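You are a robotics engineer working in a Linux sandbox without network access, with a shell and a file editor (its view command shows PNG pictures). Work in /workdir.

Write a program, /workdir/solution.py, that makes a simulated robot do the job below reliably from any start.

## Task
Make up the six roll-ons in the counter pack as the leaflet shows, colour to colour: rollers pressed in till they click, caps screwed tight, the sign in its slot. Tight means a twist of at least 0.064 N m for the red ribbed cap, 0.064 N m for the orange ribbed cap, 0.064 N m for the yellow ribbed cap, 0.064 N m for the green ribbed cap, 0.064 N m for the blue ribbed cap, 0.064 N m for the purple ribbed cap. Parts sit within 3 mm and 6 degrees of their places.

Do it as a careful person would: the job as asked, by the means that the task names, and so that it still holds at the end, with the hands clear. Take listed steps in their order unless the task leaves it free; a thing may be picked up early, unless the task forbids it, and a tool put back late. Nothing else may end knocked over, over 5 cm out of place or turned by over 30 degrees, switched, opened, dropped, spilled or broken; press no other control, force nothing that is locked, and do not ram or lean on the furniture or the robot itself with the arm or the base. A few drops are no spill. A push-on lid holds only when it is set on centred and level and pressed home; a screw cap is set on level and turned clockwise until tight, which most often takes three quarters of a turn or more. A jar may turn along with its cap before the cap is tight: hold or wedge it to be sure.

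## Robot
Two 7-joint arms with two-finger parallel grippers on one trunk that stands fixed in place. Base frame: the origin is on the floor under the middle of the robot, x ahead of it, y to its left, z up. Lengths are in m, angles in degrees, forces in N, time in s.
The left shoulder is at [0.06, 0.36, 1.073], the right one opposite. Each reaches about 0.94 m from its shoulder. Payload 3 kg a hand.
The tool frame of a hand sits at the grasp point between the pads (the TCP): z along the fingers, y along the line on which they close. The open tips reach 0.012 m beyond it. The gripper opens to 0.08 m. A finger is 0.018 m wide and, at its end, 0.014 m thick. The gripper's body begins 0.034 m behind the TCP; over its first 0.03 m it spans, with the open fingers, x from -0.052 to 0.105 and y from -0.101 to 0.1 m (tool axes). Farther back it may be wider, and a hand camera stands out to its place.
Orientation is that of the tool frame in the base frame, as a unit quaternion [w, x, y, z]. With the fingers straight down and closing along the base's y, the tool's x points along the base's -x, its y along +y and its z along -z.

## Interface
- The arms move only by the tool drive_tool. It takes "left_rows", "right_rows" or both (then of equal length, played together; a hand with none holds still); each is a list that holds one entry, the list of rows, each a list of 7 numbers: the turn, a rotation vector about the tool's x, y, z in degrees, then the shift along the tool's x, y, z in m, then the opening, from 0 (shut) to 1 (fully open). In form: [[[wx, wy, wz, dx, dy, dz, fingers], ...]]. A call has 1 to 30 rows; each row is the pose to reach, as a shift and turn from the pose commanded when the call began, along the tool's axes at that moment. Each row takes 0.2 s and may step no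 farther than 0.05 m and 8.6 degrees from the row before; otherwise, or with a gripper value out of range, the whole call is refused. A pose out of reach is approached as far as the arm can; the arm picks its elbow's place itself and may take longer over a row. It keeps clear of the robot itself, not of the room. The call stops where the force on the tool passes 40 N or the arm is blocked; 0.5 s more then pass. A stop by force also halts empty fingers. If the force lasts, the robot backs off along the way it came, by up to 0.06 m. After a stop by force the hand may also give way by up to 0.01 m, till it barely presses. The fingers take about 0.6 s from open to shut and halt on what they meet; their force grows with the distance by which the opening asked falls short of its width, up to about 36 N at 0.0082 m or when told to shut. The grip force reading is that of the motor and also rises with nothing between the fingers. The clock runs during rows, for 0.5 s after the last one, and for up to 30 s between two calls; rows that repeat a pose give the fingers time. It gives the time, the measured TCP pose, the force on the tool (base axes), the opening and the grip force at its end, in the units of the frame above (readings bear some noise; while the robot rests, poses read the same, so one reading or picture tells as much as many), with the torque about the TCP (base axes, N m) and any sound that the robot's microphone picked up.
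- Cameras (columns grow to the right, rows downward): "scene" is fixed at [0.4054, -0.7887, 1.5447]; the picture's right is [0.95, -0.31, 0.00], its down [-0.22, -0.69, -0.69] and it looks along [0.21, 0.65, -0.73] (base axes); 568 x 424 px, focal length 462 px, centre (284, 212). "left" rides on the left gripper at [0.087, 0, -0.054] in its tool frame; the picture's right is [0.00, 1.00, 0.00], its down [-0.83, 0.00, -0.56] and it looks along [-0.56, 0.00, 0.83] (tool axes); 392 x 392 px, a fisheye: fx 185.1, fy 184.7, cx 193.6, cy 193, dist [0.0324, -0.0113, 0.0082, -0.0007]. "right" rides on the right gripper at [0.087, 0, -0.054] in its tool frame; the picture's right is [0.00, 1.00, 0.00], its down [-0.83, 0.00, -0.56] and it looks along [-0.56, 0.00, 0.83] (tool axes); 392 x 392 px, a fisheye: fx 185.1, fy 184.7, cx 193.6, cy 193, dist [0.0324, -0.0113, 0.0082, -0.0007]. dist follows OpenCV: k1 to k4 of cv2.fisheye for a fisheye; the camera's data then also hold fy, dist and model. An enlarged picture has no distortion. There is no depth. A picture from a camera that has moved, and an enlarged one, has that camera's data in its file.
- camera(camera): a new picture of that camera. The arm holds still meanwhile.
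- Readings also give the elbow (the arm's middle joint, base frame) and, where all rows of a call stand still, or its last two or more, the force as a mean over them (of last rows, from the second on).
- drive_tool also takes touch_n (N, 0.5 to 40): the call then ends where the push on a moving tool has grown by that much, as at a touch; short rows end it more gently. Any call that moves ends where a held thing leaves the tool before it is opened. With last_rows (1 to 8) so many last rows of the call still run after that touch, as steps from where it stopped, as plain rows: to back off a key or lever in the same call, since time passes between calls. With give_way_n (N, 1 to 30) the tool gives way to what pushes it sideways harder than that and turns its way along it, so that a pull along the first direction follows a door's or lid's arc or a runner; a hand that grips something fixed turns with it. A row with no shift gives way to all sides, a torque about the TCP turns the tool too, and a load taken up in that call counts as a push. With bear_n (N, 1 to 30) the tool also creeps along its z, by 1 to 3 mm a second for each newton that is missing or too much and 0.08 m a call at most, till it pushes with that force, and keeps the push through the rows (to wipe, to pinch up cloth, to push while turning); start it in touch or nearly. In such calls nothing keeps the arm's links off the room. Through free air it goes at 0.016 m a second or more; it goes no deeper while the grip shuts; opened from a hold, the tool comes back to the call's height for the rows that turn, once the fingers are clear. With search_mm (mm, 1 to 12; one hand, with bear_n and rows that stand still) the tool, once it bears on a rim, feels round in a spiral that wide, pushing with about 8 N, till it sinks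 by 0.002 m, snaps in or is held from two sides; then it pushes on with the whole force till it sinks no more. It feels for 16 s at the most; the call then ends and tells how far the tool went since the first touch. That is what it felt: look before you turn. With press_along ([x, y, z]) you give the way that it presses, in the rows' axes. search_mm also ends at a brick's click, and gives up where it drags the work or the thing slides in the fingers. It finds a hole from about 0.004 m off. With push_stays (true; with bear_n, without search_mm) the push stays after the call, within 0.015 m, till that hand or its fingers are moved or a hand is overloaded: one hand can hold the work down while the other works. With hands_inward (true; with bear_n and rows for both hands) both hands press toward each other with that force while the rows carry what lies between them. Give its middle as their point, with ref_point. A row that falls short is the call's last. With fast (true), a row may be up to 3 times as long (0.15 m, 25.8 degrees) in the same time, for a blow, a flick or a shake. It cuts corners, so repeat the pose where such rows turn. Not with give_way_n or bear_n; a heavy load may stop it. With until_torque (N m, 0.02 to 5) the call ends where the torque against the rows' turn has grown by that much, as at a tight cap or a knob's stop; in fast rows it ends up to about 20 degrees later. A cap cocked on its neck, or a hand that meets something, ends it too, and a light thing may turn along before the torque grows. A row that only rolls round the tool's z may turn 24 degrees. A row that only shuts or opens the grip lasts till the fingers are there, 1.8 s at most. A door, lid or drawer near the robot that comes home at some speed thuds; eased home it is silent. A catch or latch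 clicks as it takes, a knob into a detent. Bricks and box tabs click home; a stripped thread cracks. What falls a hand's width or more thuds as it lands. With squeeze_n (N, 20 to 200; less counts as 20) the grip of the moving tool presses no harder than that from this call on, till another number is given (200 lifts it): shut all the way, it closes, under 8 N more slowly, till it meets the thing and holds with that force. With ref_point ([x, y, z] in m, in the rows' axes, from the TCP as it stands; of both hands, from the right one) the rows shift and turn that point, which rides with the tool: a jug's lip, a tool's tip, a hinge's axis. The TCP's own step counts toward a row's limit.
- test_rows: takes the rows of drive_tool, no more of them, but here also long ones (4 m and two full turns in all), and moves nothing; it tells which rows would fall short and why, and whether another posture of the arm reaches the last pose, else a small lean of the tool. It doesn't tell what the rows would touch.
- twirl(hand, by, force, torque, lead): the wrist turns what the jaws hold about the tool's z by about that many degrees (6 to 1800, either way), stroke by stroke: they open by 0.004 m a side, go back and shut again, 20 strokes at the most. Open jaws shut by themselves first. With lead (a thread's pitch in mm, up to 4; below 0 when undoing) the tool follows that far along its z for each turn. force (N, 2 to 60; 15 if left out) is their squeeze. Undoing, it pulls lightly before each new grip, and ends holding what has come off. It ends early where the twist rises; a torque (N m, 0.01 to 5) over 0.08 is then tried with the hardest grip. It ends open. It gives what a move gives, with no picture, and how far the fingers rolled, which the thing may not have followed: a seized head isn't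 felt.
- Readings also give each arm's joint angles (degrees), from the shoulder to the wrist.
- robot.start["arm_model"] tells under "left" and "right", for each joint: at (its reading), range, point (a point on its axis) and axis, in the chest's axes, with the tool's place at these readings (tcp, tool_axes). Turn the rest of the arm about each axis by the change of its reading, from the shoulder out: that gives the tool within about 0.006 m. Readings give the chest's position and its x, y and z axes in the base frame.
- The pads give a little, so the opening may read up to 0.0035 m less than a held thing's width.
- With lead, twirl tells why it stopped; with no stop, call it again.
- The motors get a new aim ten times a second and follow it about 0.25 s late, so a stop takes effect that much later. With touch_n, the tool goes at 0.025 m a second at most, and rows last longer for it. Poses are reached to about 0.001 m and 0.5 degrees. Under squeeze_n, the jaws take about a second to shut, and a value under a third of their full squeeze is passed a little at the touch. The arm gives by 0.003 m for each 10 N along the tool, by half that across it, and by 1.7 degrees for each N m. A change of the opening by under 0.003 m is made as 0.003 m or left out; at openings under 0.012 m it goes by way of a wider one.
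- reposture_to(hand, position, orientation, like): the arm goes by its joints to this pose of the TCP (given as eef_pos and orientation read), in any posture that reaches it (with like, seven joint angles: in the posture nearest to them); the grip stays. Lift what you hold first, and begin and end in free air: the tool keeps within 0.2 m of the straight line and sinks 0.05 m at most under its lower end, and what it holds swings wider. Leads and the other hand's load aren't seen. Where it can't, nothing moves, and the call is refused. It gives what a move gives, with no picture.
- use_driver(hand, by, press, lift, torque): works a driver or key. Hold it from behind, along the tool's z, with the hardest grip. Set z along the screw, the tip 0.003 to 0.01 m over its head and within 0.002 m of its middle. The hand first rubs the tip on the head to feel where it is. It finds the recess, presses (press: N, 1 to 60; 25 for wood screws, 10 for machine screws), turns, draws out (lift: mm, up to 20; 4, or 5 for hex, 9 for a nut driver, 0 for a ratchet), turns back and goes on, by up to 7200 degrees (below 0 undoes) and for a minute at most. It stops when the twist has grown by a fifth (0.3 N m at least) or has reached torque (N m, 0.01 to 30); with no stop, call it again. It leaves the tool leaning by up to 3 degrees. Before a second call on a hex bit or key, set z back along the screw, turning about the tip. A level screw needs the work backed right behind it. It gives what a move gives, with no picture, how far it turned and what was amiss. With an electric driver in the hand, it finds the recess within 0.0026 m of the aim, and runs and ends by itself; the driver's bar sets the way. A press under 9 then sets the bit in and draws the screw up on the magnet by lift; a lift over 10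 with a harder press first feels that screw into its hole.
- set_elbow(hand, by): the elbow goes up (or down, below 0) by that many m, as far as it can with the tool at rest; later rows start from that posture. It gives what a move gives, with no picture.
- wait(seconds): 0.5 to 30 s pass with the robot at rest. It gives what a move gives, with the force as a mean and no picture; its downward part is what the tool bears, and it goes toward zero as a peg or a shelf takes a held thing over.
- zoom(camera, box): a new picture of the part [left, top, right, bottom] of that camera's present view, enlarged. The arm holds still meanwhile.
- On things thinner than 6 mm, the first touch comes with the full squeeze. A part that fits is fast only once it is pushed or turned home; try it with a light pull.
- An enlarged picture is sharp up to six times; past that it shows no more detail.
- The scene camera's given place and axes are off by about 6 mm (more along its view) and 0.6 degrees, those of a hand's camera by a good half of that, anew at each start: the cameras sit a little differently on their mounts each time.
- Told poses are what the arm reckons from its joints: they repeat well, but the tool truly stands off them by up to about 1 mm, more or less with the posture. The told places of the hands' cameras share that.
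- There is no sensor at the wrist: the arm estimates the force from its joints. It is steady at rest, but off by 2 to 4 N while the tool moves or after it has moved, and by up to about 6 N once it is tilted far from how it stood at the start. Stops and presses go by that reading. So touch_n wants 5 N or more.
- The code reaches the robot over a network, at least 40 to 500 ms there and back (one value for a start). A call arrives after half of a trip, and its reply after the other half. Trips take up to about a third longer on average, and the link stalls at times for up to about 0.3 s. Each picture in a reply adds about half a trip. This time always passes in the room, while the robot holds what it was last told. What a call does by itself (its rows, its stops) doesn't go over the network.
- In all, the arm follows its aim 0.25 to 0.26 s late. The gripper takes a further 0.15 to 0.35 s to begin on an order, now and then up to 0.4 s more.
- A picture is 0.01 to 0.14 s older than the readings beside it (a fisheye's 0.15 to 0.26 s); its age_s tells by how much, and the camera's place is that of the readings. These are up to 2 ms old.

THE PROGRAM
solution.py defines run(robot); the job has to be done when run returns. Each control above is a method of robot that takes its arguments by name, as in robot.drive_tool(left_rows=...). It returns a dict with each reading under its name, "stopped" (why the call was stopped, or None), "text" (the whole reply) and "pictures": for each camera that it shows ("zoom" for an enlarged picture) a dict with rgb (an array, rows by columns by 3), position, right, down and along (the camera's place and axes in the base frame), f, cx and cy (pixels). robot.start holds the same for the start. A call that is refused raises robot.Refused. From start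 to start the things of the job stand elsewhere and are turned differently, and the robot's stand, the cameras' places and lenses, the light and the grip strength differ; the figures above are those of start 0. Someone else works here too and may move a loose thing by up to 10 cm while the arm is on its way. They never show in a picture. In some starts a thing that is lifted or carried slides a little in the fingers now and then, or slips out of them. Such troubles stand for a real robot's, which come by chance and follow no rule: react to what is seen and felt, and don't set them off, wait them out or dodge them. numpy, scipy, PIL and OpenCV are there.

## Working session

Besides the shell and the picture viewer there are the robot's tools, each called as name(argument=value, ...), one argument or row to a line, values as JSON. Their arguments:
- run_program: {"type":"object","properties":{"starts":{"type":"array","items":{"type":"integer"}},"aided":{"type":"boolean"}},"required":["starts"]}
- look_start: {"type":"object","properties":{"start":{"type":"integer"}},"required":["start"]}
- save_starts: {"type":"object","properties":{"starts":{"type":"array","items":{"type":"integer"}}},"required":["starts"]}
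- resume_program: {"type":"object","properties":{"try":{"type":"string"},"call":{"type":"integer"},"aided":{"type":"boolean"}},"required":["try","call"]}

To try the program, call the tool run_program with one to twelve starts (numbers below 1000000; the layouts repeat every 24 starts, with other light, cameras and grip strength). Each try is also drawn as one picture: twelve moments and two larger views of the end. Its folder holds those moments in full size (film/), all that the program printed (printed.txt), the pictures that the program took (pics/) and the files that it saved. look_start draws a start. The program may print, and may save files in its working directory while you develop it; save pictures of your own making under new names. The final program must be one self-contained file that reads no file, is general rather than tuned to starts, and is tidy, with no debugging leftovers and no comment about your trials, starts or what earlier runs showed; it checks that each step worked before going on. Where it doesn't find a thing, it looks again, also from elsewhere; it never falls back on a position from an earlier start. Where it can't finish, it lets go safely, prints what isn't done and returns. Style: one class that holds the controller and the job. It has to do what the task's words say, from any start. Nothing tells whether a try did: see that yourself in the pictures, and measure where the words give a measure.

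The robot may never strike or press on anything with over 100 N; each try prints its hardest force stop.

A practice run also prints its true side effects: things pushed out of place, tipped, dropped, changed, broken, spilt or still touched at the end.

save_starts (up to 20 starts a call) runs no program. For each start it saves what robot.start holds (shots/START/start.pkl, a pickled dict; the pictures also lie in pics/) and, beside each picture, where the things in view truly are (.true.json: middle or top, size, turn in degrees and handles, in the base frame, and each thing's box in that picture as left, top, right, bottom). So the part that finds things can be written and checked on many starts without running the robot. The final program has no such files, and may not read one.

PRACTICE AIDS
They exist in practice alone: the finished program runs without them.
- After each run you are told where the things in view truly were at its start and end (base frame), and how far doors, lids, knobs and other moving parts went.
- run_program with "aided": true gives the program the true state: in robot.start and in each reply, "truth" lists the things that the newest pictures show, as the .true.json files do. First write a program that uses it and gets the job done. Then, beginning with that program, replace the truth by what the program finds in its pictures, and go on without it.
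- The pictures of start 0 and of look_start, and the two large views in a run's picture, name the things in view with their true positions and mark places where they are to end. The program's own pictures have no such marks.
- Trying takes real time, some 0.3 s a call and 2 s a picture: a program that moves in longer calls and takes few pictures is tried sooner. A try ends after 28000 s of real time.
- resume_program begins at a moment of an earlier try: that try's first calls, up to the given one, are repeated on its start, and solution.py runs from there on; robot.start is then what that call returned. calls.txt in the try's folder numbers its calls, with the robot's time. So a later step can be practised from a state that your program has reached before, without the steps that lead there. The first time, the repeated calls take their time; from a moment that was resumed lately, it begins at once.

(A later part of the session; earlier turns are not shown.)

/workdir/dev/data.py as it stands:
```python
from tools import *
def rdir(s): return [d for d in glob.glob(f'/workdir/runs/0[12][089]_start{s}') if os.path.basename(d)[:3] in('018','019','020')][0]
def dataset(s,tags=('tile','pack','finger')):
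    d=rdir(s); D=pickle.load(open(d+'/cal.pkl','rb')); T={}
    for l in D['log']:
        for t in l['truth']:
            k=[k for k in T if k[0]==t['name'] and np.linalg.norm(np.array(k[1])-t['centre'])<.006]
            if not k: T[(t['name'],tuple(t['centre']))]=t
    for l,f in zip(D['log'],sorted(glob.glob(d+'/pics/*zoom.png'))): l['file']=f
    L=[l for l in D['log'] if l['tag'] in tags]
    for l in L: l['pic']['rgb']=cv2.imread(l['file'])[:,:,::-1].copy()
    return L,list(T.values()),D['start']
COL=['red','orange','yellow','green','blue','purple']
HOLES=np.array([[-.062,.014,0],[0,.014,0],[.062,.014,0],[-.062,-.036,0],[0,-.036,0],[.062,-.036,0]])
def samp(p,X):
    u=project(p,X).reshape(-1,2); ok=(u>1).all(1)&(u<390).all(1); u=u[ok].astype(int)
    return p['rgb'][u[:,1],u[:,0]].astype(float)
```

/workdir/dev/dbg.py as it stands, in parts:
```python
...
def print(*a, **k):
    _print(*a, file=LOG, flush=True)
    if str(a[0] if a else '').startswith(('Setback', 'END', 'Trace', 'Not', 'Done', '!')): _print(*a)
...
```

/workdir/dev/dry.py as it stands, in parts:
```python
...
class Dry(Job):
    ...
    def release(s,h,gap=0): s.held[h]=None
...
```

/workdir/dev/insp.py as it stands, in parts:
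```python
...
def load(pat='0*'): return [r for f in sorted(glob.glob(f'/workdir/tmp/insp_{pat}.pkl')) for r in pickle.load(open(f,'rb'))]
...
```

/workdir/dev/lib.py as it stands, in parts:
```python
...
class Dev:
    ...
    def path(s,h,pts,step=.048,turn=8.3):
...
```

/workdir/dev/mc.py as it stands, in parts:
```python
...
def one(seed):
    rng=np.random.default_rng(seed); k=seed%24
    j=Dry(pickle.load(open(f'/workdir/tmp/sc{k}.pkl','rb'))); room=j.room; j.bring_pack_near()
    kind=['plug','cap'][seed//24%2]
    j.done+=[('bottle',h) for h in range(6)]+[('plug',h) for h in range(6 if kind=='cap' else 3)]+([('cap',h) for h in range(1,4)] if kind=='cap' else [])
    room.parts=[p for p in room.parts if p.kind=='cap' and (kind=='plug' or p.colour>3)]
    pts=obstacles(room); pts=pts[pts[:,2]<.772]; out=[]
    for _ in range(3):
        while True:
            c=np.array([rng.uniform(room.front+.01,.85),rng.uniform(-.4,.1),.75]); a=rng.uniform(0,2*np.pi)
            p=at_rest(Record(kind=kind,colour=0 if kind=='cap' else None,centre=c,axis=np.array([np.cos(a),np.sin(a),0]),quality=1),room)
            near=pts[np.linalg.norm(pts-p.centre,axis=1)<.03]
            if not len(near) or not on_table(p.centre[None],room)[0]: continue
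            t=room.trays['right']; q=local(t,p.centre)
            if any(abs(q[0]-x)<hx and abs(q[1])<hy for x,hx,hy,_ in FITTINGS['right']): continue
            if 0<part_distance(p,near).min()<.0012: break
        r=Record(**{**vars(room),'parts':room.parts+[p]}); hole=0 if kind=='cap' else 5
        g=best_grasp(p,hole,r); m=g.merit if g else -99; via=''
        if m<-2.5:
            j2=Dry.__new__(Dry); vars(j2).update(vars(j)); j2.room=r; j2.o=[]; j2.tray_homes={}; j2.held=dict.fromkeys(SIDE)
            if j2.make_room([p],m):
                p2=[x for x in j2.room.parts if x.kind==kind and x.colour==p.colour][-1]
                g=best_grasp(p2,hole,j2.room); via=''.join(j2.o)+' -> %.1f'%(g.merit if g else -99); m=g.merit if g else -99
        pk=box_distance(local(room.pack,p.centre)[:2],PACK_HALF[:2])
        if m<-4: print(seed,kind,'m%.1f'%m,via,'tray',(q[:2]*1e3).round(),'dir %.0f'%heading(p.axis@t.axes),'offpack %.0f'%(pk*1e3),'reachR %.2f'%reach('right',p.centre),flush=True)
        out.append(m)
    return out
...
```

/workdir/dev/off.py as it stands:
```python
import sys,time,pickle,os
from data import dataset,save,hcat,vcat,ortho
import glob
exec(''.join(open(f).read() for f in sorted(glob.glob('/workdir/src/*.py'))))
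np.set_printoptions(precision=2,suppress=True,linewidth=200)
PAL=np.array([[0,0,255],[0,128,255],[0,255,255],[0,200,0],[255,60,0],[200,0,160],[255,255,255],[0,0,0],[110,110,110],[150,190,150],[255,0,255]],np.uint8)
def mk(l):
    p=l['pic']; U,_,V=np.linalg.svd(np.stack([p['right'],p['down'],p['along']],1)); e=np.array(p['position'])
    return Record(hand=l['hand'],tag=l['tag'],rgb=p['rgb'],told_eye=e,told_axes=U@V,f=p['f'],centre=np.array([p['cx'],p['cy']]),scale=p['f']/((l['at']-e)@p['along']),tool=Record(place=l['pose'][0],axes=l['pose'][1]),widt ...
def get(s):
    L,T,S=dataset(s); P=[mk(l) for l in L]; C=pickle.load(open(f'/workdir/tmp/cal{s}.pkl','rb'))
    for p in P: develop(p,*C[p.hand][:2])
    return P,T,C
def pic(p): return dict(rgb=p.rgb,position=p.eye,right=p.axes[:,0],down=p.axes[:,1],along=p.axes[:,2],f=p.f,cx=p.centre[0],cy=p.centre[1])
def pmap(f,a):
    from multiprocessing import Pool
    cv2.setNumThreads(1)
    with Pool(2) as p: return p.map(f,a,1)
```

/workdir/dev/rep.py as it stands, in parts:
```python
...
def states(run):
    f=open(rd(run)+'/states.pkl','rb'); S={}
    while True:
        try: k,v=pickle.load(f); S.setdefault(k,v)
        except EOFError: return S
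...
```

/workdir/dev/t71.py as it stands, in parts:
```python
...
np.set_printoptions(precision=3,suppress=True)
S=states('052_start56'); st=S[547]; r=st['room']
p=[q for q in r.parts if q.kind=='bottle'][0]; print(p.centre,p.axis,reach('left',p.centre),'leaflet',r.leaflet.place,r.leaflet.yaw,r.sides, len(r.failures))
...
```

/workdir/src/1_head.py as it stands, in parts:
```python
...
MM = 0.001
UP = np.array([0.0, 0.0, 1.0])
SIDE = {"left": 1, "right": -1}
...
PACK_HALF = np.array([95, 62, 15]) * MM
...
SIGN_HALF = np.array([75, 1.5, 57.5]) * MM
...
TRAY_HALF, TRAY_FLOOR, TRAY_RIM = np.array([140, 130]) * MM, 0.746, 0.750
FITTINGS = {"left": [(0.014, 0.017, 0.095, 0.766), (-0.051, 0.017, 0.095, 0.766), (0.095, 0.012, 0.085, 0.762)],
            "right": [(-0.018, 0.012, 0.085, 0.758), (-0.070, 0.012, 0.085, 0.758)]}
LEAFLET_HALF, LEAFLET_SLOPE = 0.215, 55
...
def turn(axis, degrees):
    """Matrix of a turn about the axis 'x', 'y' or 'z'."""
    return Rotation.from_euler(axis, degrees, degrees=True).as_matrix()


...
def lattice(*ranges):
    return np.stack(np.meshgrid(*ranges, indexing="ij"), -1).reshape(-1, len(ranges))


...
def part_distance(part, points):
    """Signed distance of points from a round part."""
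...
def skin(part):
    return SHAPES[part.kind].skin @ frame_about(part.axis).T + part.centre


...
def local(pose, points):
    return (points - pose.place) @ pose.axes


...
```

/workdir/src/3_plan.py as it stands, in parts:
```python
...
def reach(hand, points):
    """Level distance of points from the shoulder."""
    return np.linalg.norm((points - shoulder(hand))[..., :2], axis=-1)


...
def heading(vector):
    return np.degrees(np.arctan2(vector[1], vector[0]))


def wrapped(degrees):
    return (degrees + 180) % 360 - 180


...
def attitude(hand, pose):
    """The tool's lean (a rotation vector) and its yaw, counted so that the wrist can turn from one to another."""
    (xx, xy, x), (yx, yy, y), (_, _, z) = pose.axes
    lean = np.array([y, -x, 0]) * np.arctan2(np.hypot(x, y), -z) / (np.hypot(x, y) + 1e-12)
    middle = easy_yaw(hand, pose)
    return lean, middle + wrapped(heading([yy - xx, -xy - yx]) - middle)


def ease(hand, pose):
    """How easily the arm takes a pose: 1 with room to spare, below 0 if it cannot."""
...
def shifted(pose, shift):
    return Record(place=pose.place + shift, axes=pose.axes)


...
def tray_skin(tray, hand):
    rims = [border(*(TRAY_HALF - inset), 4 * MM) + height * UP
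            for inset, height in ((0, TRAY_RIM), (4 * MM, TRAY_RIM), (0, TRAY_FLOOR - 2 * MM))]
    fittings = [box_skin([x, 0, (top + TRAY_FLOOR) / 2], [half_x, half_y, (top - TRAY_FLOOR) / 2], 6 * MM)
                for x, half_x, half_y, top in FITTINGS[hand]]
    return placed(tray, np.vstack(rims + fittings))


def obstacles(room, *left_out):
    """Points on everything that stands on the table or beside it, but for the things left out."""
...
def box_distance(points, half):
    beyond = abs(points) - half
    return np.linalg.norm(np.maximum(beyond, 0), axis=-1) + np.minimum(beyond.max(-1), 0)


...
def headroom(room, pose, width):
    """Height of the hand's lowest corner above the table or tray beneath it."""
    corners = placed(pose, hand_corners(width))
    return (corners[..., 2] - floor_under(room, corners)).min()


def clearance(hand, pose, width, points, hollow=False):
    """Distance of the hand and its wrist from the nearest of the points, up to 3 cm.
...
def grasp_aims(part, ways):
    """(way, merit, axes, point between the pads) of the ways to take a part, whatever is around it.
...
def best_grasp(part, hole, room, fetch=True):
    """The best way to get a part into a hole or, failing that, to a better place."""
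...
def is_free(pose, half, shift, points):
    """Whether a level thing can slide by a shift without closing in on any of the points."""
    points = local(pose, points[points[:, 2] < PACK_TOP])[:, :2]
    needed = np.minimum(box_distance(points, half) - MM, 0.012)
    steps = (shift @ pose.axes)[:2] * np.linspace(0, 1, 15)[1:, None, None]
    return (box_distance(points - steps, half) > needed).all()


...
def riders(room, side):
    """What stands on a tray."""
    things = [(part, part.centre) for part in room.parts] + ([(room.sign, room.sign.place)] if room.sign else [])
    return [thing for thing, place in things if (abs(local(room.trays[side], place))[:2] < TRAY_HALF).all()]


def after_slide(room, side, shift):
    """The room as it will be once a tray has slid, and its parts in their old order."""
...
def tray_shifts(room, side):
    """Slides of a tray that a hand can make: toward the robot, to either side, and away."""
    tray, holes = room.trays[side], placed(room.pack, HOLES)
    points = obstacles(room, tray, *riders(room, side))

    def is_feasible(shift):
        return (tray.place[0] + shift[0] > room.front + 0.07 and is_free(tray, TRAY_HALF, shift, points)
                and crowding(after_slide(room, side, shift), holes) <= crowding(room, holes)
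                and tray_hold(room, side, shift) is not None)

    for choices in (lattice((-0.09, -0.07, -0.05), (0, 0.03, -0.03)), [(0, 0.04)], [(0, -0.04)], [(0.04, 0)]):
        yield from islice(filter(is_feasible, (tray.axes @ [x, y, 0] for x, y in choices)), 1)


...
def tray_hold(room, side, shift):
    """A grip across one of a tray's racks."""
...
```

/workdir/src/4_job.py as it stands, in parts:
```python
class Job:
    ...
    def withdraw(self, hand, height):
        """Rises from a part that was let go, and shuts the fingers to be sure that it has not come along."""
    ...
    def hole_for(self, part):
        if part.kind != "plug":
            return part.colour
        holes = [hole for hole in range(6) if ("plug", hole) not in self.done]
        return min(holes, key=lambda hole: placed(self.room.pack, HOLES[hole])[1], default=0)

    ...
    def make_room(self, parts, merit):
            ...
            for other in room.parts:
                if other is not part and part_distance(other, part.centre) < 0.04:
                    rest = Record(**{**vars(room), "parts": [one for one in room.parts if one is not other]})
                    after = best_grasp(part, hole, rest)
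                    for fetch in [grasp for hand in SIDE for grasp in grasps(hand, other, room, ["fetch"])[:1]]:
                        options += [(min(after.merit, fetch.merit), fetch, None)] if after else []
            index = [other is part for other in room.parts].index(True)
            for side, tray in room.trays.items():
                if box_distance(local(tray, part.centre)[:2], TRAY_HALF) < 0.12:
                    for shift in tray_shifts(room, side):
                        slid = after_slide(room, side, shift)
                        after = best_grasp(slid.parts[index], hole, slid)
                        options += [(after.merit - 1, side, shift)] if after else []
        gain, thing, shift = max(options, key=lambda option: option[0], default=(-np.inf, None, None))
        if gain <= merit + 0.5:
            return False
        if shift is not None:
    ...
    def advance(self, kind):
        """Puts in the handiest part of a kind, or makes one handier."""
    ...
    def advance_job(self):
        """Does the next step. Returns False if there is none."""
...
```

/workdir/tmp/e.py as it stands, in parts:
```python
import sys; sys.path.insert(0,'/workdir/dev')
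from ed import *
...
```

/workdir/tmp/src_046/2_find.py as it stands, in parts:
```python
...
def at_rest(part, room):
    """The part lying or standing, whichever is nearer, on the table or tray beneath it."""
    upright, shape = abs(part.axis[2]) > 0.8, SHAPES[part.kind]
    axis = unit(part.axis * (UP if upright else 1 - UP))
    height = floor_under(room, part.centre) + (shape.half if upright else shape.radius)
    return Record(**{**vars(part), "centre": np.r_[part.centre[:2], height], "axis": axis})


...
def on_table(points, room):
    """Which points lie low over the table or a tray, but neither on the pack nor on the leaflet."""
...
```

```bash
cd /workdir; export OMP_NUM_THREADS=1 OPENBLAS_NUM_THREADS=1; cat > dev/t73.py <<'E'
from rep import *
import time
np.set_printoptions(precision=3,suppress=True)
S=states('052_start56'); st=S[547]; r=st['room']
i=[q.kind for q in r.parts].index('bottle'); tray=r.trays['left']; print(tray.place,tray.yaw,r.front,r.sides,st['tray_homes'],r.pack.place)
pts=obstacles(r,tray,*riders(r,'left'))
for x,y in [(0,.04),(0,-.04),(0,.08),(0,-.08),(0,.12),(0,.16),(.04,0),(.09,0),(0.04,.12)]:
    sh=tray.axes@[x,y,0]; t=time.time(); s=after_slide(r,'left',sh); g=best_grasp(s.parts[i],4,s)
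    print((x,y),is_free(tray,TRAY_HALF,sh,pts),tray_hold(r,'left',sh) is not None, g and round(g.merit,1), round(time.time()-t,1))
E
cd dev; python3 t73.py; cat mc.py
```

```text
[0.601 0.465 0.   ] -8.0 0.514 [-0.508  0.762] {'left': array([0.689, 0.453, 0.   ])} [0.655 0.08  0.77 ]
(0, 0.04) True True None 0.3
(0, -0.04) True True None 0.3
(0, 0.08) True True None 0.3
(0, -0.08) True True None 0.3
(0, 0.12) True True None 0.3
(0, 0.16) False True None 0.3
(0.04, 0) True True None 0.3
(0.09, 0) True True None 0.3
(0.04, 0.12) True True None 0.3
"""Monte Carlo: a dropped part resting against something; is there a grasp?"""
from dry import *
def one(seed):
    rng=np.random.default_rng(seed); k=seed%24
    j=Dry(pickle.load(open(f'/workdir/tmp/sc{k}.pkl','rb'))); room=j.room; j.bring_pack_near()
    kind=['plug','cap'][seed//24%2]
    j.done+=[('bottle',h) for h in range(6)]+[('plug',h) for h in range(6 if kind=='cap' else 3)]+([('cap',h) for h in range(1,4)] if kind=='cap' else [])
    room.parts=[p for p in room.parts if p.kind=='cap' and (kind=='plug' or p.colour>3)]
    pts=obstacles(room); pts=pts[pts[:,2]<.772]; out=[]
    for _ in range(3):
        while True:
            c=np.array([rng.uniform(room.front+.01,.85),rng.uniform(-.4,.1),.75]); a=rng.uniform(0,2*np.pi)
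            p=at_rest(Record(kind=kind,colour=0 if kind=='cap' else None,centre=c,axis=np.array([np.cos(a),np.sin(a),0]),quality=1),room)
            near=pts[np.linalg.norm(pts-p.centre,axis=1)<.03]
            if not len(near) or not on_table(p.centre[None],room)[0]: continue
            t=room.trays['right']; q=local(t,p.centre)
            if any(abs(q[0]-x)<hx and abs(q[1])<hy for x,hx,hy,_ in FITTINGS['right']): continue
            if 0<part_distance(p,near).min()<.0012: break
        r=Record(**{**vars(room),'parts':room.parts+[p]}); hole=0 if kind=='cap' else 5
        g=best_grasp(p,hole,r); m=g.merit if g else -99; via=''
        if m<-2.5:
            j2=Dry.__new__(Dry); vars(j2).update(vars(j)); j2.room=r; j2.o=[]; j2.tray_homes={}; j2.held=dict.fromkeys(SIDE)
            if j2.make_room([p],m):
                p2=[x for x in j2.room.parts if x.kind==kind and x.colour==p.colour][-1]
                g=best_grasp(p2,hole,j2.room); via=''.join(j2.o)+' -> %.1f'%(g.merit if g else -99); m=g.merit if g else -99
        pk=box_distance(local(room.pack,p.centre)[:2],PACK_HALF[:2])
        if m<-4: print(seed,kind,'m%.1f'%m,via,'tray',(q[:2]*1e3).round(),'dir %.0f'%heading(p.axis@t.axes),'offpack %.0f'%(pk*1e3),'reachR %.2f'%reach('right',p.centre),flush=True)
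        out.append(m)
    return out
if __name__=='__main__':
    M=np.concatenate(pmap(one,range(int(sys.argv[1])))); print(len(M),'none',(M<-50).mean(),'<-4',(M<-4).mean())
```

```bash
cd /workdir; export OMP_NUM_THREADS=1 OPENBLAS_NUM_THREADS=1; cat > dev/t74.py <<'E'
from rep import *
np.set_printoptions(precision=3,suppress=True)
S=states('052_start56'); st=S[547]; r=st['room']
p=[q for q in r.parts if q.kind=='bottle'][0]
A={'leaflet':obstacles(r,p,r.sign),'sign':obstacles(r,p,r.leaflet)}
for way,merit,axes,point in grasp_aims(p,['fetch']):
    pose=Record(place=point,axes=axes); e=ease('left',pose)
    if e>0.05:
        q=shifted(pose,max(2*MM-headroom(r,pose,.03),0)*UP)
        print('%.2f'%e,'yaw %.0f'%attitude('left',pose)[1],'lean %.0f'%np.degrees(np.linalg.norm(attitude('left',pose)[0])),{k:np.array([clearance('left',shifted(q,[0,y,0]),.03+2*y,v) for y in (0,.012,.025)]) for k,v in A.items()})
E
cd dev; python3 t74.py
```

```text
0.08 yaw -187 lean 50 {'leaflet': array([-0.008, -0.007, -0.   ]), 'sign': array([-0.041, -0.042, -0.043])}
0.08 yaw -187 lean 50 {'leaflet': array([-0.003, -0.003, -0.002]), 'sign': array([-0.047, -0.048, -0.049])}
0.09 yaw -181 lean 51 {'leaflet': array([-0.008, -0.009, -0.01 ]), 'sign': array([-0.045, -0.046, -0.047])}
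0.22 yaw -181 lean 51 {'leaflet': array([-0.01 , -0.011, -0.012]), 'sign': array([-0.05 , -0.051, -0.053])}
0.08 yaw -187 lean 40 {'leaflet': array([-0.005, -0.004, -0.002]), 'sign': array([-0.038, -0.039, -0.04 ])}
0.06 yaw -183 lean 41 {'leaflet': array([-0.007, -0.008, -0.01 ]), 'sign': array([-0.032, -0.034, -0.035])}
0.20 yaw -183 lean 41 {'leaflet': array([-0.004, -0.005, -0.006]), 'sign': array([-0.038, -0.04 , -0.041])}
0.09 yaw -172 lean 50 {'leaflet': array([-0.008, -0.009, -0.01 ]), 'sign': array([-0.043, -0.044, -0.046])}
0.23 yaw -172 lean 50 {'leaflet': array([-0.01 , -0.011, -0.012]), 'sign': array([-0.049, -0.05 , -0.051])}
0.10 yaw -178 lean 51 {'leaflet': array([-0.006, -0.005, -0.001]), 'sign': array([-0.042, -0.043, -0.044])}
0.24 yaw -178 lean 51 {'leaflet': array([-0.002, -0.002, -0.001]), 'sign': array([-0.048, -0.049, -0.049])}
0.19 yaw -172 lean 40 {'leaflet': array([-0.007, -0.008, -0.009]), 'sign': array([-0.037, -0.038, -0.039])}
0.18 yaw -176 lean 41 {'leaflet': array([-0.004, -0.003, -0.   ]), 'sign': array([-0.039, -0.04 , -0.041])}
```

```bash
cd /workdir; cat dev/dry.py; cat dev/off.py | head -30
```

```text
"""Dry run of the planner: perfect execution, no pictures."""
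from off import *
import traceback
class Dry(Job):
    def __init__(s, room):
        s.room=room; s.done=room.done=[]; s.failures=room.failures=[]; s.fast=[]; s.sign_in=False; s.steps_left=120; s.tray_homes={}; s.held=dict.fromkeys(SIDE); s.width=dict.fromkeys(SIDE,.08)
        s.aim={h:Record(place=PARK*[1,SIDE[h],1],axes=tool_axes(-45*SIDE[h])) for h in SIDE}; s.o=[]
    def say(s,t): s.o.append(t)
    def take_turn(s,h): pass
    def park(s,h): pass
    def survey(s): pass
    def travel(s,h,g,width=None,linger=0): s.aim[h]=g
    def touch(s,h,g,force=7): s.aim[h]=g; return 0
    def rise(s,h,z): pass
    def release(s,h,gap=0): s.held[h]=None
    def inspect(s,g): return g.part
    def pick(s,g):
        s.say((g.way[0].upper() if g.hand=='left' else g.way[0])+('' if g.merit>-.5 else '(%.1f)'%g.merit))
        s.room.parts=[p for p in s.room.parts if p is not g.part]; s.held[g.hand]=g.held; s.aim[g.hand]=g.pose; return g.way
    def hand_over(s,giver):
        assert meeting(s.room); t=OTHER[giver]; s.held[t]=taken_over(s.held[giver]); s.held[giver]=None; return t
    def put_in(s,h,hole):
        assert setting(h,s.held[h],hole,s.room); s.done.append((s.held[h].kind,hole)); s.held[h]=None
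        if len(s.done)%6==0: s.say(' ')
    def secure(s,k,h): s.fast.append((k,h))
    def wipe(s,hold,shift): s.say(f'W{np.round(shift[:2]*100)}')
    def drag(s,hold,shift,t): s.say(f'G{np.round(shift[:2]*100)}')
    def seek_pack(s,h): return s.room.pack
    def slide_tray(s,side,shift):
        s.say('T'+side[0]); super().slide_tray(side,shift); s.room=after_slide(s.room,side,shift)
    def take_sign(s):
        if sign_grasp(s.room) is None:
            for shift in tray_shifts(s.room,'left'):
                if sign_grasp(after_slide(s.room,'left',shift)): s.slide_tray('left',shift); return
            raise RuntimeError('no sign grasp')
        s.sign_in=True; s.room.sign=slotted_sign(s.room.pack); s.say('S')
def one(k):
    j=Dry(pickle.load(open(f'/workdir/tmp/sc{k}.pkl','rb'))); t0=time.time()
    try:
        n=0
        while j.advance_job():
            n+=1
            if n>60: j.say('LOOP'); break
        j.return_trays()
    except Exception as e: j.say(' FAIL '+(str(e) if isinstance(e,RuntimeError) else traceback.format_exc()[-400:]))
    sp=placed(j.room.pack,np.vstack([HOLES,SLOT]))
    o=f'{k}: '+''.join(j.o)+' L%.3f R%.3f crowd %.0f t%.0f'%(reach('left',sp).max(),reach('right',sp[:6]).max(),crowding(j.room,sp[:6])*1e3 if not j.sign_in else -1,time.time()-t0); print(o,flush=True)
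if __name__=='__main__': pmap(one,eval(sys.argv[1]))
import sys,time,pickle,os
from data import dataset,save,hcat,vcat,ortho
import glob
exec(''.join(open(f).read() for f in sorted(glob.glob('/workdir/src/*.py'))))
np.set_printoptions(precision=2,suppress=True,linewidth=200)
PAL=np.array([[0,0,255],[0,128,255],[0,255,255],[0,200,0],[255,60,0],[200,0,160],[255,255,255],[0,0,0],[110,110,110],[150,190,150],[255,0,255]],np.uint8)
def mk(l):
    p=l['pic']; U,_,V=np.linalg.svd(np.stack([p['right'],p['down'],p['along']],1)); e=np.array(p['position'])
    return Record(hand=l['hand'],tag=l['tag'],rgb=p['rgb'],told_eye=e,told_axes=U@V,f=p['f'],centre=np.array([p['cx'],p['cy']]),scale=p['f']/((l['at']-e)@p['along']),tool=Record(place=l['pose'][0],axes=l['pose'][1]),width=l['opening'])
def get(s):
    L,T,S=dataset(s); P=[mk(l) for l in L]; C=pickle.load(open(f'/workdir/tmp/cal{s}.pkl','rb'))
    for p in P: develop(p,*C[p.hand][:2])
    return P,T,C
def pic(p): return dict(rgb=p.rgb,position=p.eye,right=p.axes[:,0],down=p.axes[:,1],along=p.axes[:,2],f=p.f,cx=p.centre[0],cy=p.centre[1])
def pmap(f,a):
    from multiprocessing import Pool
    cv2.setNumThreads(1)
    with Pool(2) as p: return p.map(f,a,1)
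```

```bash
cd /workdir; export OMP_NUM_THREADS=1 OPENBLAS_NUM_THREADS=1; cat > dev/mc2.py <<'E'
"""Monte Carlo: the target part is moved by up to 10 cm; is there a grasp? Saves the bad cases."""
from dry import *
import copy
class M(Dry):
    def pick(s,g):
        room=s.room; pts=obstacles(room,g.part); hole=s.hole_for(g.part)
        for _ in range(3):
            for _ in range(30):
                a=s.rng.uniform(0,2*np.pi); d=s.rng.uniform(.04,.1)
                p=at_rest(Record(**{**vars(g.part),'centre':g.part.centre+d*np.array([np.cos(a),np.sin(a),0]),'axis':turn('z',s.rng.uniform(-20,20))@g.part.axis}),room)
                near=pts[np.linalg.norm(pts-p.centre,axis=1)<.05]
                if on_table(p.centre[None],room)[0] and p.centre[0]>room.front+.025 and (not len(near) or part_distance(p,near).min()>.004) and not any(abs(local(t,p.centre)[0]-x)<hx and abs(local(t,p.centre)[1])<hy for h,t in room.trays.items() for x,hx,hy,_ in FITTINGS[h]): break
            else: continue
            r=Record(**{**vars(room),'done':list(room.done),'parts':[q for q in room.parts if q is not g.part]+[p]})
            gg=best_grasp(p,hole,r); s.n+=1
            if gg is None or gg.merit<-2.5: s.bad.append((s.k,copy.deepcopy(r),hole,gg.merit if gg else -99))
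        return super().pick(g)
def one(k):
    j=M(pickle.load(open(f'/workdir/tmp/sc{k}.pkl','rb'))); j.rng=np.random.default_rng(k); j.k=k; j.n=0; j.bad=[]
    try:
        for _ in range(60):
            if not j.advance_job(): break
    except Exception as e: print(k,'FAIL',e)
    return j.n,j.bad
if __name__=='__main__':
    R=pmap(one,range(24)); B=[b for r in R for b in r[1]]; pickle.dump(B,open('/workdir/tmp/mc2.pkl','wb'))
    print(sum(r[0] for r in R),'samples',len(B),'bad',sum(b[3]<-50 for b in B),'none')
E
cd dev; nohup python3 mc2.py > ../tmp/mc2.out 2>&1 &
sleep 570; cat /workdir/tmp/mc2.out
```

```text
1 FAIL 'M' object has no attribute 'robot'
3 FAIL 'M' object has no attribute 'robot'
5 FAIL 'M' object has no attribute 'robot'
6 FAIL 'M' object has no attribute 'robot'
9 FAIL 'M' object has no attribute 'robot'
11 FAIL 'M' object has no attribute 'robot'
13 FAIL 'M' object has no attribute 'robot'
17 FAIL 'M' object has no attribute 'robot'
19 FAIL 'M' object has no attribute 'robot'
21 FAIL 'M' object has no attribute 'robot'
0 FAIL 'M' object has no attribute 'robot'
2 FAIL 'M' object has no attribute 'robot'
4 FAIL 'M' object has no attribute 'robot'
7 FAIL 'M' object has no attribute 'robot'
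8 FAIL 'M' object has no attribute 'robot'
10 FAIL 'M' object has no attribute 'robot'
12 FAIL 'M' object has no attribute 'robot'
14 FAIL 'M' object has no attribute 'robot'
15 FAIL 'M' object has no attribute 'robot'
16 FAIL 'M' object has no attribute 'robot'
18 FAIL 'M' object has no attribute 'robot'
20 FAIL 'M' object has no attribute 'robot'
22 FAIL 'M' object has no attribute 'robot'
23 FAIL 'M' object has no attribute 'robot'
490 samples 42 bad 16 none
```

```bash
cd /workdir; export OMP_NUM_THREADS=1 OPENBLAS_NUM_THREADS=1; python3 - <<'E'
s=open('dev/dry.py').read()
s=s.replace("    def release(s,h,gap=0): s.held[h]=None\n","    def release(s,h,gap=0,rock=False): s.held[h]=None\n    def withdraw(s,h,z): pass\n")
open('dev/dry.py','w').write(s)
E
cd dev; nohup python3 mc2.py > ../tmp/mc2.out 2>&1 &
sleep 575; cat /workdir/tmp/mc2.out
```

```text
(no output)
```

```bash
sleep 240; cat /workdir/tmp/mc2.out; ps aux | grep mc2 | head -3
```

```text
(no output)
```

```bash
cd /workdir; export OMP_NUM_THREADS=1 OPENBLAS_NUM_THREADS=1; cat > dev/mc3.py <<'E'
"""Second stage: can the planner get the bad cases of mc2 in?"""
from dry import *
B=pickle.load(open('/workdir/tmp/mc2.pkl','rb'))
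def one(i):
    k,r,hole,m=B[i]; done=r.done; j=Dry(r); j.done=r.done=done; j.fast=list(done); p=r.parts[-1]; t0=time.time()
    same=[q for q in r.parts if q.kind==p.kind and q is not p]; want=len(done)+len(same)+1
    d=lambda pts:(part_distance(p,pts).min()*1e3)
    info='%d L%d %s %s dir %.0f reach %.3f pack %.0f leaf %.0f sign %.0f tray %.0f'%(i,k,p.kind,(p.centre*1e3).round(),wrapped(2*heading(p.axis))/2 if p.axis[2]<.5 else 999,min(reach(h,p.centre) for h in SIDE),
        box_distance(local(r.pack,p.centre)[:2],PACK_HALF[:2])*1e3, box_distance(local(r.leaflet,p.centre)[:2]-[.1,0],np.array([.1,LEAFLET_HALF]))*1e3,box_distance(local(r.sign,p.centre),SIGN_HALF)*1e3,min(d(tray_skin(t,h)) for h,t in r.trays.items()))
    try:
        for _ in range(25):
            if len(j.done)>=want: break
            j.advance(p.kind)
        else: raise RuntimeError('loop')
        return 0
    except RuntimeError as e:
        print(info,''.join(j.o)[-30:],str(e)[:20],flush=True); return 1
if __name__=='__main__':
    ids=eval(sys.argv[1]) if len(sys.argv)>1 else [i for i,b in enumerate(B) if b[3]<-50]
    R=pmap(one,ids); print(len(ids),'cases',sum(R),'fail',[i for i,x in zip(ids,R) if x])
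E
while pgrep -f mc2.py >/dev/null; do sleep 5; done; cat tmp/mc2.out; cd dev; nohup python3 mc3.py > ../tmp/mc3.out 2>&1 &
sleep 1
```

```text
1862 samples 182 bad 65 none
```

```bash
cd /workdir; for i in $(seq 110); do pgrep -f mc3.py >/dev/null || break; sleep 5; done; cat tmp/mc3.out
```

```text
5 L1 bottle [958. 441. 772.] dir 999 reach 0.901 pack 360 leaf 88 sign 197 tray 146  there is no way to g
6 L1 bottle [981. 453. 772.] dir 999 reach 0.926 pack 383 leaf 79 sign 221 tray 169  there is no way to g
7 L1 bottle [963. 532. 772.] dir 999 reach 0.919 pack 439 leaf 157 sign 204 tray 152  there is no way to g
11 L1 cap [ 998. -172.  750.] dir -87 reach 0.957 pack 342 leaf 129 sign 583 tray 94 h hfhfhF(-1.1)H there is no way to g
13 L1 plug [ 949. -228.  747.] dir 14 reach 0.899 pack 328 leaf 192 sign 617 tray 46  there is no way to g
20 L2 cap [ 954. -119.  750.] dir 14 reach 0.926 pack 236 leaf 47 sign 502 tray 95  there is no way to g
21 L2 cap [917. -71. 750.] dir 44 reach 0.904 pack 183 leaf 72 sign 446 tray 60  there is no way to g
12 L1 cap [ 959. -145.  750.] dir 74 reach 0.924 pack 295 leaf 108 sign 542 tray 53 h hfhfhF(-1.1)H there is no way to g
23 L3 plug [ 972. -284.  747.] dir 16 reach 0.915 pack 367 leaf 222 sign 668 tray 69 -1.6)hf(-2.6)hf(-2.7)hf(-3.7)h there is no way to g
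26 L3 cap [ 987. -394.  750.] dir 4 reach 0.928 pack 455 leaf 330 sign 778 tray 84  there is no way to g
32 L5 bottle [933. 394. 750.] dir -29 reach 0.873 pack 358 leaf 63 sign 212 tray 139  there is no way to g
34 L5 bottle [906. 467. 750.] dir 0 reach 0.852 pack 408 leaf 140 sign 168 tray 95  there is no way to g
38 L5 plug [ 963. -204.  747.] dir -69 reach 0.916 pack 315 leaf 118 sign 649 tray 118 f(-2.3)hTrG[-0. -4.]f(-1.0)H there is no way to g
39 L5 plug [ 977. -198.  747.] dir -88 reach 0.931 pack 324 leaf 108 sign 649 tray 127 f(-2.3)hTrG[-0. -4.]f(-1.0)H there is no way to g
45 L6 plug [944. -86. 747.] dir -89 reach 0.925 pack 191 leaf 42 sign 411 tray 157 f(-1.5)h there is no way to g
46 L6 plug [ 972. -271.  747.] dir -55 reach 0.916 pack 319 leaf 92 sign 598 tray 163  there is no way to g
50 L6 cap [ 965. -295.  750.] dir 50 reach 0.907 pack 329 leaf 116 sign 619 tray 147  there is no way to g
51 L7 bottle [949. 443. 772.] dir 999 reach 0.893 pack 423 leaf 37 sign 169 tray 118 FH there is no way to g
52 L7 bottle [941. 447. 772.] dir 999 reach 0.885 pack 423 leaf 43 sign 161 tray 110 FH there is no way to g
66 L9 bottle [972. 283. 772.] dir 999 reach 0.916 pack 258 leaf 43 sign 143 tray 72  there is no way to g
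71 L9 plug [929.  15. 747.] dir 56 reach 0.935 pack 166 leaf 53 sign 353 tray 98  there is no way to g
72 L9 plug [939. -21. 747.] dir 53 reach 0.942 pack 183 leaf 49 sign 391 tray 69  there is no way to g
75 L9 cap [885.  30. 750.] dir -17 reach 0.888 pack 120 leaf 99 sign 331 tray 104 fhF(-1.6)hf(-2.7)hh(-3.2) there is no way to g
78 L9 cap [ 972. -228.  750.] dir -89 reach 0.922 pack 309 leaf 232 sign 600 tray 70 h(-3.2) there is no way to g
85 L10 plug [ 965. -381.  747.] dir -55 reach 0.905 pack 400 leaf 225 sign 651 tray 86 f(-2.8)h there is no way to g
86 L10 plug [ 983. -325.  747.] dir -83 reach 0.924 pack 363 leaf 166 sign 599 tray 101 f(-2.8)h there is no way to g
87 L10 plug [ 948. -374.  747.] dir 89 reach 0.888 pack 385 leaf 226 sign 641 tray 67 f(-2.8)h there is no way to g
88 L10 plug [ 961. -307.  747.] dir -56 reach 0.903 pack 335 leaf 161 sign 577 tray 79  there is no way to g
89 L10 plug [ 981. -215.  747.] dir -53 reach 0.933 pack 282 leaf 82 sign 492 tray 93  there is no way to g
104 L11 cap [920. -53. 750.] dir 24 reach 0.914 pack 220 leaf 78 sign 508 tray 61  there is no way to g
105 L11 cap [866.  40. 750.] dir -9 reach 0.867 pack 140 leaf 75 sign 401 tray 29  there is no way to g
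106 L11 cap [912.  42. 750.] dir -10 reach 0.909 pack 186 leaf 28 sign 420 tray 64  there is no way to g
95 L11 plug [651.  19. 747.] dir -88 reach 0.683 pack 22 leaf 290 sign 390 tray 4 f(-1.5)hF(-0.5)HH(-1.7) there is no way to g
113 L13 plug [ 942. -488.  747.] dir 61 reach 0.891 pack 442 leaf 297 sign 724 tray 107 TrG[-9. -1.]hf(-2.9)h there is no way to g
124 L15 cap [ 978. -166.  750.] dir 58 reach 0.938 pack 257 leaf 77 sign 531 tray 75 f(-2.4)h there is no way to g
125 L15 cap [ 962. -184.  750.] dir 78 reach 0.919 pack 256 leaf 101 sign 545 tray 58 f(-2.4)h there is no way to g
126 L15 cap [ 961. -188.  750.] dir 76 reach 0.917 pack 257 leaf 104 sign 548 tray 57 f(-2.6)h there is no way to g
127 L15 cap [ 984. -284.  750.] dir 71 reach 0.927 pack 344 leaf 177 sign 647 tray 82  there is no way to g
128 L15 cap [ 971. -181.  750.] dir -89 reach 0.928 pack 260 leaf 93 sign 544 tray 68  there is no way to g
131 L16 plug [ 947. -128.  747.] dir -51 reach 0.916 pack 304 leaf 112 sign 510 tray 94  there is no way to g
132 L16 plug [922. -61. 747.] dir -58 reach 0.912 pack 259 leaf 48 sign 439 tray 73  there is no way to g
133 L16 plug [929. -39. 747.] dir -49 reach 0.926 pack 261 leaf 26 sign 420 tray 82  there is no way to g
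109 L12 plug [ 945. -266.  747.] dir -69 reach 0.890 pack 341 leaf 169 sign 668 tray 91 )hTrG[-5.  1.]f(-3.5)hF(-5.1)h there is no way to g
139 L17 plug [928. -71. 747.] dir 43 reach 0.915 pack 241 leaf 142 sign 499 tray 171 F(-3.1)h there is no way to g
140 L17 plug [ 912. -109.  747.] dir 71 reach 0.888 pack 250 leaf 182 sign 532 tray 163 F(-3.1)h there is no way to g
```

```bash
cd /workdir; export OMP_NUM_THREADS=1 OPENBLAS_NUM_THREADS=1; for i in $(seq 60); do pgrep -f mc3.py >/dev/null || break; sleep 5; done; tail -n +46 tmp/mc3.out | awk '{for(i=1;i<=NF;i++) if($i=="reach" && $(i+1)<0.887) print}'; tail -1 tmp/mc3.out; cp -r src tmp/src_052; python3 - <<'E'
import sys; sys.path.insert(0,'/workdir/dev'); from ed import *
sub(J,"TRAY_HALF) < 0.12:","TRAY_HALF) < (0.12 if merit > -9 else 0.25):")
sub(P,"""    for choices in (lattice((-0.09, -0.07, -0.05), (0, 0.03, -0.03)), [(0, 0.04)], [(0, -0.04)], [(0.04, 0)]):
        yield from""","""    toward = lattice((-0.09, -0.07, -0.05), (0, 0.03, -0.03))
    for choices in (toward, [(0, 0.04)], [(0, -0.04)], [(0.04, 0)], [(0, 0.12), (0, 0.08)], [(0, -0.12), (0, -0.08)]):
        yield from""")
E
cd dev; timeout 280 python3 mc3.py "[32,34,51,52,105,95]"
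```

```text
144 L18 bottle [921. 435. 750.] dir 81 reach 0.865 pack 353 leaf 148 sign 75 tray 17 TlG[-9.  0.]D(-1.2) there is no way to g
148 L18 bottle [938. 315. 772.] dir 999 reach 0.879 pack 267 leaf 88 sign 177 tray 126  there is no way to g
167 L22 bottle [932. 474. 750.] dir -11 reach 0.880 pack 341 leaf 114 sign 223 tray 150  there is no way to g
65 cases 53 fail [5, 6, 7, 11, 12, 13, 20, 21, 23, 26, 32, 34, 38, 39, 45, 46, 50, 51, 52, 66, 71, 72, 75, 78, 85, 86, 87, 88, 89, 95, 104, 105, 106, 109, 113, 124, 125, 126, 127, 128, 131, 132, 133, 139, 140, 144, 147, 148, 165, 167, 173, 174, 176]
105 L11 cap [866.  40. 750.] dir -9 reach 0.867 pack 140 leaf 75 sign 401 tray 29  there is no way to g
95 L11 plug [651.  19. 747.] dir -88 reach 0.683 pack 22 leaf 290 sign 390 tray 4 f(-1.5)hF(-0.5)HH(-1.7) there is no way to g
6 cases 2 fail [105, 95]
```

```bash
cd /workdir; export OMP_NUM_THREADS=1 OPENBLAS_NUM_THREADS=1; cat > dev/t75.py <<'E'
from dry import *
from collections import Counter
B=pickle.load(open('/workdir/tmp/mc2.pkl','rb'))
for i in eval(sys.argv[1]):
    k,r,hole,m=B[i]; p=r.parts[-1]; print(i,'pack',r.pack.place,r.pack.yaw,local(r.pack,p.centre)*1e3,p.axis@r.pack.axes,len(r.done),{h:(t.place,t.yaw) for h,t in r.trays.items()})
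    allp=obstacles(r,p)
    for hand in SIDE:
        rows=[]
        for way,merit,axes,point in grasp_aims(p,['fetch']):
            pose=Record(place=point,axes=axes); e=ease(hand,pose)
            if e>0.1:
                own=skin(p)[::2]; w=2*abs((own-point)@axes[:,1]).max()+.007
                q=shifted(pose,max(2*MM-headroom(r,pose,w),0)*UP)
                if local(q,point)[2]<.0096: rows.append((clearance(hand,q,w,allp),merit,q,w))
        for c,merit,q,w in sorted(rows,key=lambda x:-x[0])[:3]:
            print(hand,'%.1f'%(c*1e3),'m%.1f'%merit,'yaw %.0f lean %.0f'%(attitude(hand,q)[1],np.degrees(np.linalg.norm(attitude(hand,q)[0]))),{n:round(clearance(hand,q,w,obstacles(r,p,*t))*1e3,1) for n,t in dict(pack=[r.pack],tl=[r.trays['left']],tr=[r.trays['right']],parts=r.parts,leaf=[r.leaflet],sign=[r.sign]).items()})
    print({s:[x.round(2).tolist() for x in tray_shifts(r,s)] for s in SIDE})
E
cd dev; python3 t75.py "[95,105,148]"
```

```text
Traceback (most recent call last):
  File "/workdir/dev/t75.py", line 5, in <module>
    k,r,hole,m=B[i]; p=r.parts[-1]; print(i,'pack',r.pack.place,r.pack.yaw,local(r.pack,p.centre)*1e3,p.axis@r.pack.axes,len(r.done),{h:(t.place,t.yaw) for h,t in r.trays.items()})
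                                                                                                                                                 ^^^^^
AttributeError: 'types.SimpleNamespace' object has no attribute 'yaw'
```

```bash
cd /workdir/dev; export OMP_NUM_THREADS=1 OPENBLAS_NUM_THREADS=1; sed -i 's/(t.place,t.yaw)/t.place/' t75.py; python3 t75.py "[95,105,148]"
```

```text
95 pack [0.62 0.1  0.77] -173.44730585749286 [-17.42  83.66 -22.8 ] [-0.08 -1.    0.  ] 7 {'left': array([0.6 , 0.48, 0.  ]), 'right': array([ 0.7 , -0.13,  0.  ])}
left 0.2 m-2.3 yaw -73 lean 20 {'pack': np.float64(1.1), 'tl': np.float64(0.2), 'tr': np.float64(0.2), 'parts': np.float64(0.2), 'leaf': np.float64(0.2), 'sign': np.float64(0.2)}
left 0.1 m-2.0 yaw -73 lean 10 {'pack': np.float64(0.1), 'tl': np.float64(0.1), 'tr': np.float64(0.1), 'parts': np.float64(0.6), 'leaf': np.float64(0.1), 'sign': np.float64(0.1)}
left -1.0 m-1.6 yaw -73 lean 0 {'pack': np.float64(-0.6), 'tl': np.float64(-1.0), 'tr': np.float64(-1.0), 'parts': np.float64(-1.0), 'leaf': np.float64(-1.0), 'sign': np.float64(-1.0)}
right 0.2 m-2.3 yaw 107 lean 20 {'pack': np.float64(1.1), 'tl': np.float64(0.2), 'tr': np.float64(0.2), 'parts': np.float64(0.2), 'leaf': np.float64(0.2), 'sign': np.float64(0.2)}
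right 0.1 m-2.0 yaw 107 lean 10 {'pack': np.float64(0.1), 'tl': np.float64(0.1), 'tr': np.float64(0.1), 'parts': np.float64(0.6), 'leaf': np.float64(0.1), 'sign': np.float64(0.1)}
right -1.0 m-1.6 yaw 107 lean 0 {'pack': np.float64(-0.6), 'tl': np.float64(-1.0), 'tr': np.float64(-1.0), 'parts': np.float64(-1.0), 'leaf': np.float64(-1.0), 'sign': np.float64(-1.0)}
{'left': [[-0.0, 0.04, 0.0], [0.0, -0.04, 0.0], [0.04, 0.0, 0.0], [-0.01, 0.12, 0.0], [0.01, -0.12, 0.0]], 'right': [[-0.09, 0.0, 0.0]]}
105 pack [0.62 0.1  0.77] -173.44730585749286 [-232.91   87.41  -19.5 ] [ 0.96 -0.27  0.  ] 17 {'left': array([0.6 , 0.48, 0.  ]), 'right': array([ 0.7 , -0.13,  0.  ])}
left -8.3 m-5.2 yaw -149 lean 41 {'pack': np.float64(12.4), 'tl': np.float64(-8.3), 'tr': np.float64(-8.3), 'parts': np.float64(-8.3), 'leaf': np.float64(-8.3), 'sign': np.float64(-8.3)}
left -8.4 m-1.6 yaw -189 lean 30 {'pack': np.float64(9.6), 'tl': np.float64(-8.4), 'tr': np.float64(-8.4), 'parts': np.float64(-8.4), 'leaf': np.float64(-8.4), 'sign': np.float64(-8.4)}
left -8.6 m-1.0 yaw -189 lean 30 {'pack': np.float64(11.0), 'tl': np.float64(-8.6), 'tr': np.float64(-8.6), 'parts': np.float64(-8.6), 'leaf': np.float64(-8.6), 'sign': np.float64(-8.6)}
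{'left': [[-0.0, 0.04, 0.0], [0.0, -0.04, 0.0], [0.04, 0.0, 0.0], [-0.01, 0.12, 0.0], [0.01, -0.12, 0.0]], 'right': [[-0.09, 0.0, 0.0], [-0.0, -0.04, 0.0], [0.04, -0.0, 0.0], [-0.0, -0.12, 0.0]]}
148 pack [0.68 0.03 0.77] 21.583768914259494 [341.17 166.23   2.  ] [0. 0. 1.] 5 {'left': array([0.66, 0.33, 0.  ]), 'right': array([ 0.75, -0.27,  0.  ])}
left -3.5 m-2.8 yaw -180 lean 30 {'pack': np.float64(-3.5), 'tl': np.float64(-3.5), 'tr': np.float64(-3.5), 'parts': np.float64(-3.5), 'leaf': np.float64(-3.5), 'sign': np.float64(30.0)}
left -4.7 m-5.0 yaw -183 lean 32 {'pack': np.float64(-4.7), 'tl': np.float64(-4.7), 'tr': np.float64(-4.7), 'parts': np.float64(-4.7), 'leaf': np.float64(-4.7), 'sign': np.float64(30.0)}
left -8.1 m-5.0 yaw -192 lean 32 {'pack': np.float64(-8.1), 'tl': np.float64(-8.1), 'tr': np.float64(-8.1), 'parts': np.float64(-8.1), 'leaf': np.float64(-8.1), 'sign': np.float64(30.0)}
{'left': [[0.0, 0.04, 0.0], [-0.0, -0.04, 0.0], [0.04, -0.0, 0.0], [0.0, 0.12, 0.0]], 'right': [[0.04, -0.0, 0.0]]}
```

```bash
cd /workdir; for d in runs/04[346]_* runs/052_*; do grep -h "HELD sign" $d/log.txt 2>/dev/null | sed 's/.*HELD sign//' | tail -1 | tr '\n' ' '; done | sed 's/tilt//g; s/  */ /g' | fold -w 200; echo; grep -h "^!  sight" runs/04[346]_*/log.txt runs/052_*/log.txt | sed 's/.*HELD//' | cut -c1-50 | tr '\n' ';' | sed 's/  */ /g' | fold -w 200; echo; grep -h -c "slot_sign" runs/052_*/log.txt | tr '\n' ' '; grep -A14 "slot_sign" runs/052_start64/log.txt | cut -c1-140
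```

```text
 [ 0.5 -0.4 0.4] 0 [-1.6 -0. -1. ] 0 [-0.6 0.1 -0. ] 0 [ 0.5 -0. 1.5] 0 [-0.2 -0. 1. ] 0 [ 0.7 -0.6 1. ] 1 [ 0.7 0.8 -0.2] 0 [-0. -0.6 0.6] 0 [-0.8 0.8 0.5] 1 [-1. 0.6 0. ] 0 [-1.1 -0.1 0.5] 0 [ 0. -0
.8 0.7] 0 [1.6 0.3 0.5] 0 [-1.4 0. 0.3] 1 [0.3 0.4 0.2] 0 [ 0.3 -0.2 0.6] 1 [0.6 0.5 0. ] 1 [ 0.4 -0.4 0. ] 0 [-0.1 0.3 -0. ] 0 [-0.1 0.1 0.6] 0 [-0.3 0.1 0.6] 0 [-0.3 0.7 0.9] 0 [-4. 1.1 3.3] 1 [ 1.1
 -0.2 -0. ] 0 [ 0.4 -0.2 0.3] 0 [0.2 0.2 1.1] 1 [ 0.4 -0.8 0.1] 0 [-0.3 -0.4 -0.4] 0 [ 1.5 -0. -0.1] 1 [-0.5 0.4 0.1] 0 [-1. 0.2 0.1] 0 [-0.2 -0.7 0.6] 0 [ 0.4 0. -0.8] 0 [-0.6 -0.5 0.3] 0 [ 0.3 0.3 -
0.3] 0 [ 0.2 1. -0.1] 0 [ 1.3 -0.2 0.5] 0 [0.6 0.8 0. ] 0 [1.2 0.4 0.2] 0 
 plug [ 0.6 0.2 -3.4] tilt 2 (est 0); plug [ 2.4 -0.1 -2.1] tilt 1 (est 0); bottle [-1.2 -1.1 -2.6] tilt 0 (est 0); bottle [ 3.8 -0.3 1.8] tilt 8 (est 0); cap [-0.2 0.3 -4. ] tilt 1 (est 0); plug [ 3.
1 -0.5 -2.5] tilt 3 (est 0); bottle [-0.6 0.5 16.8] tilt 1 (est 0); bottle [-1. 0.5 16.9] tilt 1 (est 1); bottle [-1.9 0.4 15.4] tilt 2 (est 0); bottle [-0.1 -1.1 4.6] tilt 0 (est 0);
1 1 1 1 0 1 1 1 1 1 1 0 *[2123 t4170 c330 q26,-1] slot_sign
  sight pack err [ 0.4 -0.8] -0.2 moved [0.3 0. ] 0.0 HELD sign [ 1.3 -0.2  0.5] tilt 0
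  touch [2129] short 1.0 z 869.9 F[-0.3  0.3  2.5]
  touch [2131] short 1.1 z 867.8 F[ 0.  -0.4  2.4]
  touch [2132] short 0.9 z 865.5 F[-0.7 -0.9  2.7]
  touch [2133] short 0.8 z 864.0 F[-0.1 -1.2  0.9]
  touch [2134] short 1.2 z 861.5 F[-0.9 -1.4  1.5]
  touch [2135] short 4.8 z 851.7 F[-0.7 -0.7  3.3]
[2138 t4195 c330 q36,-1] survey
  survey pack err [ 0.3 -0.2] -0.0 sign True  mount [-2.6 -0.6 -6.1 -0.5 -0.2 -0.4] [ 2.5  0.7 -0.5 -0.1 -0.1 -0.4]
*[2199 t4256 c334 q-1,23] free_hands
Done.
END 2202 calls t 4266.3 cpu 334 done 18 fast 18 sign True
```

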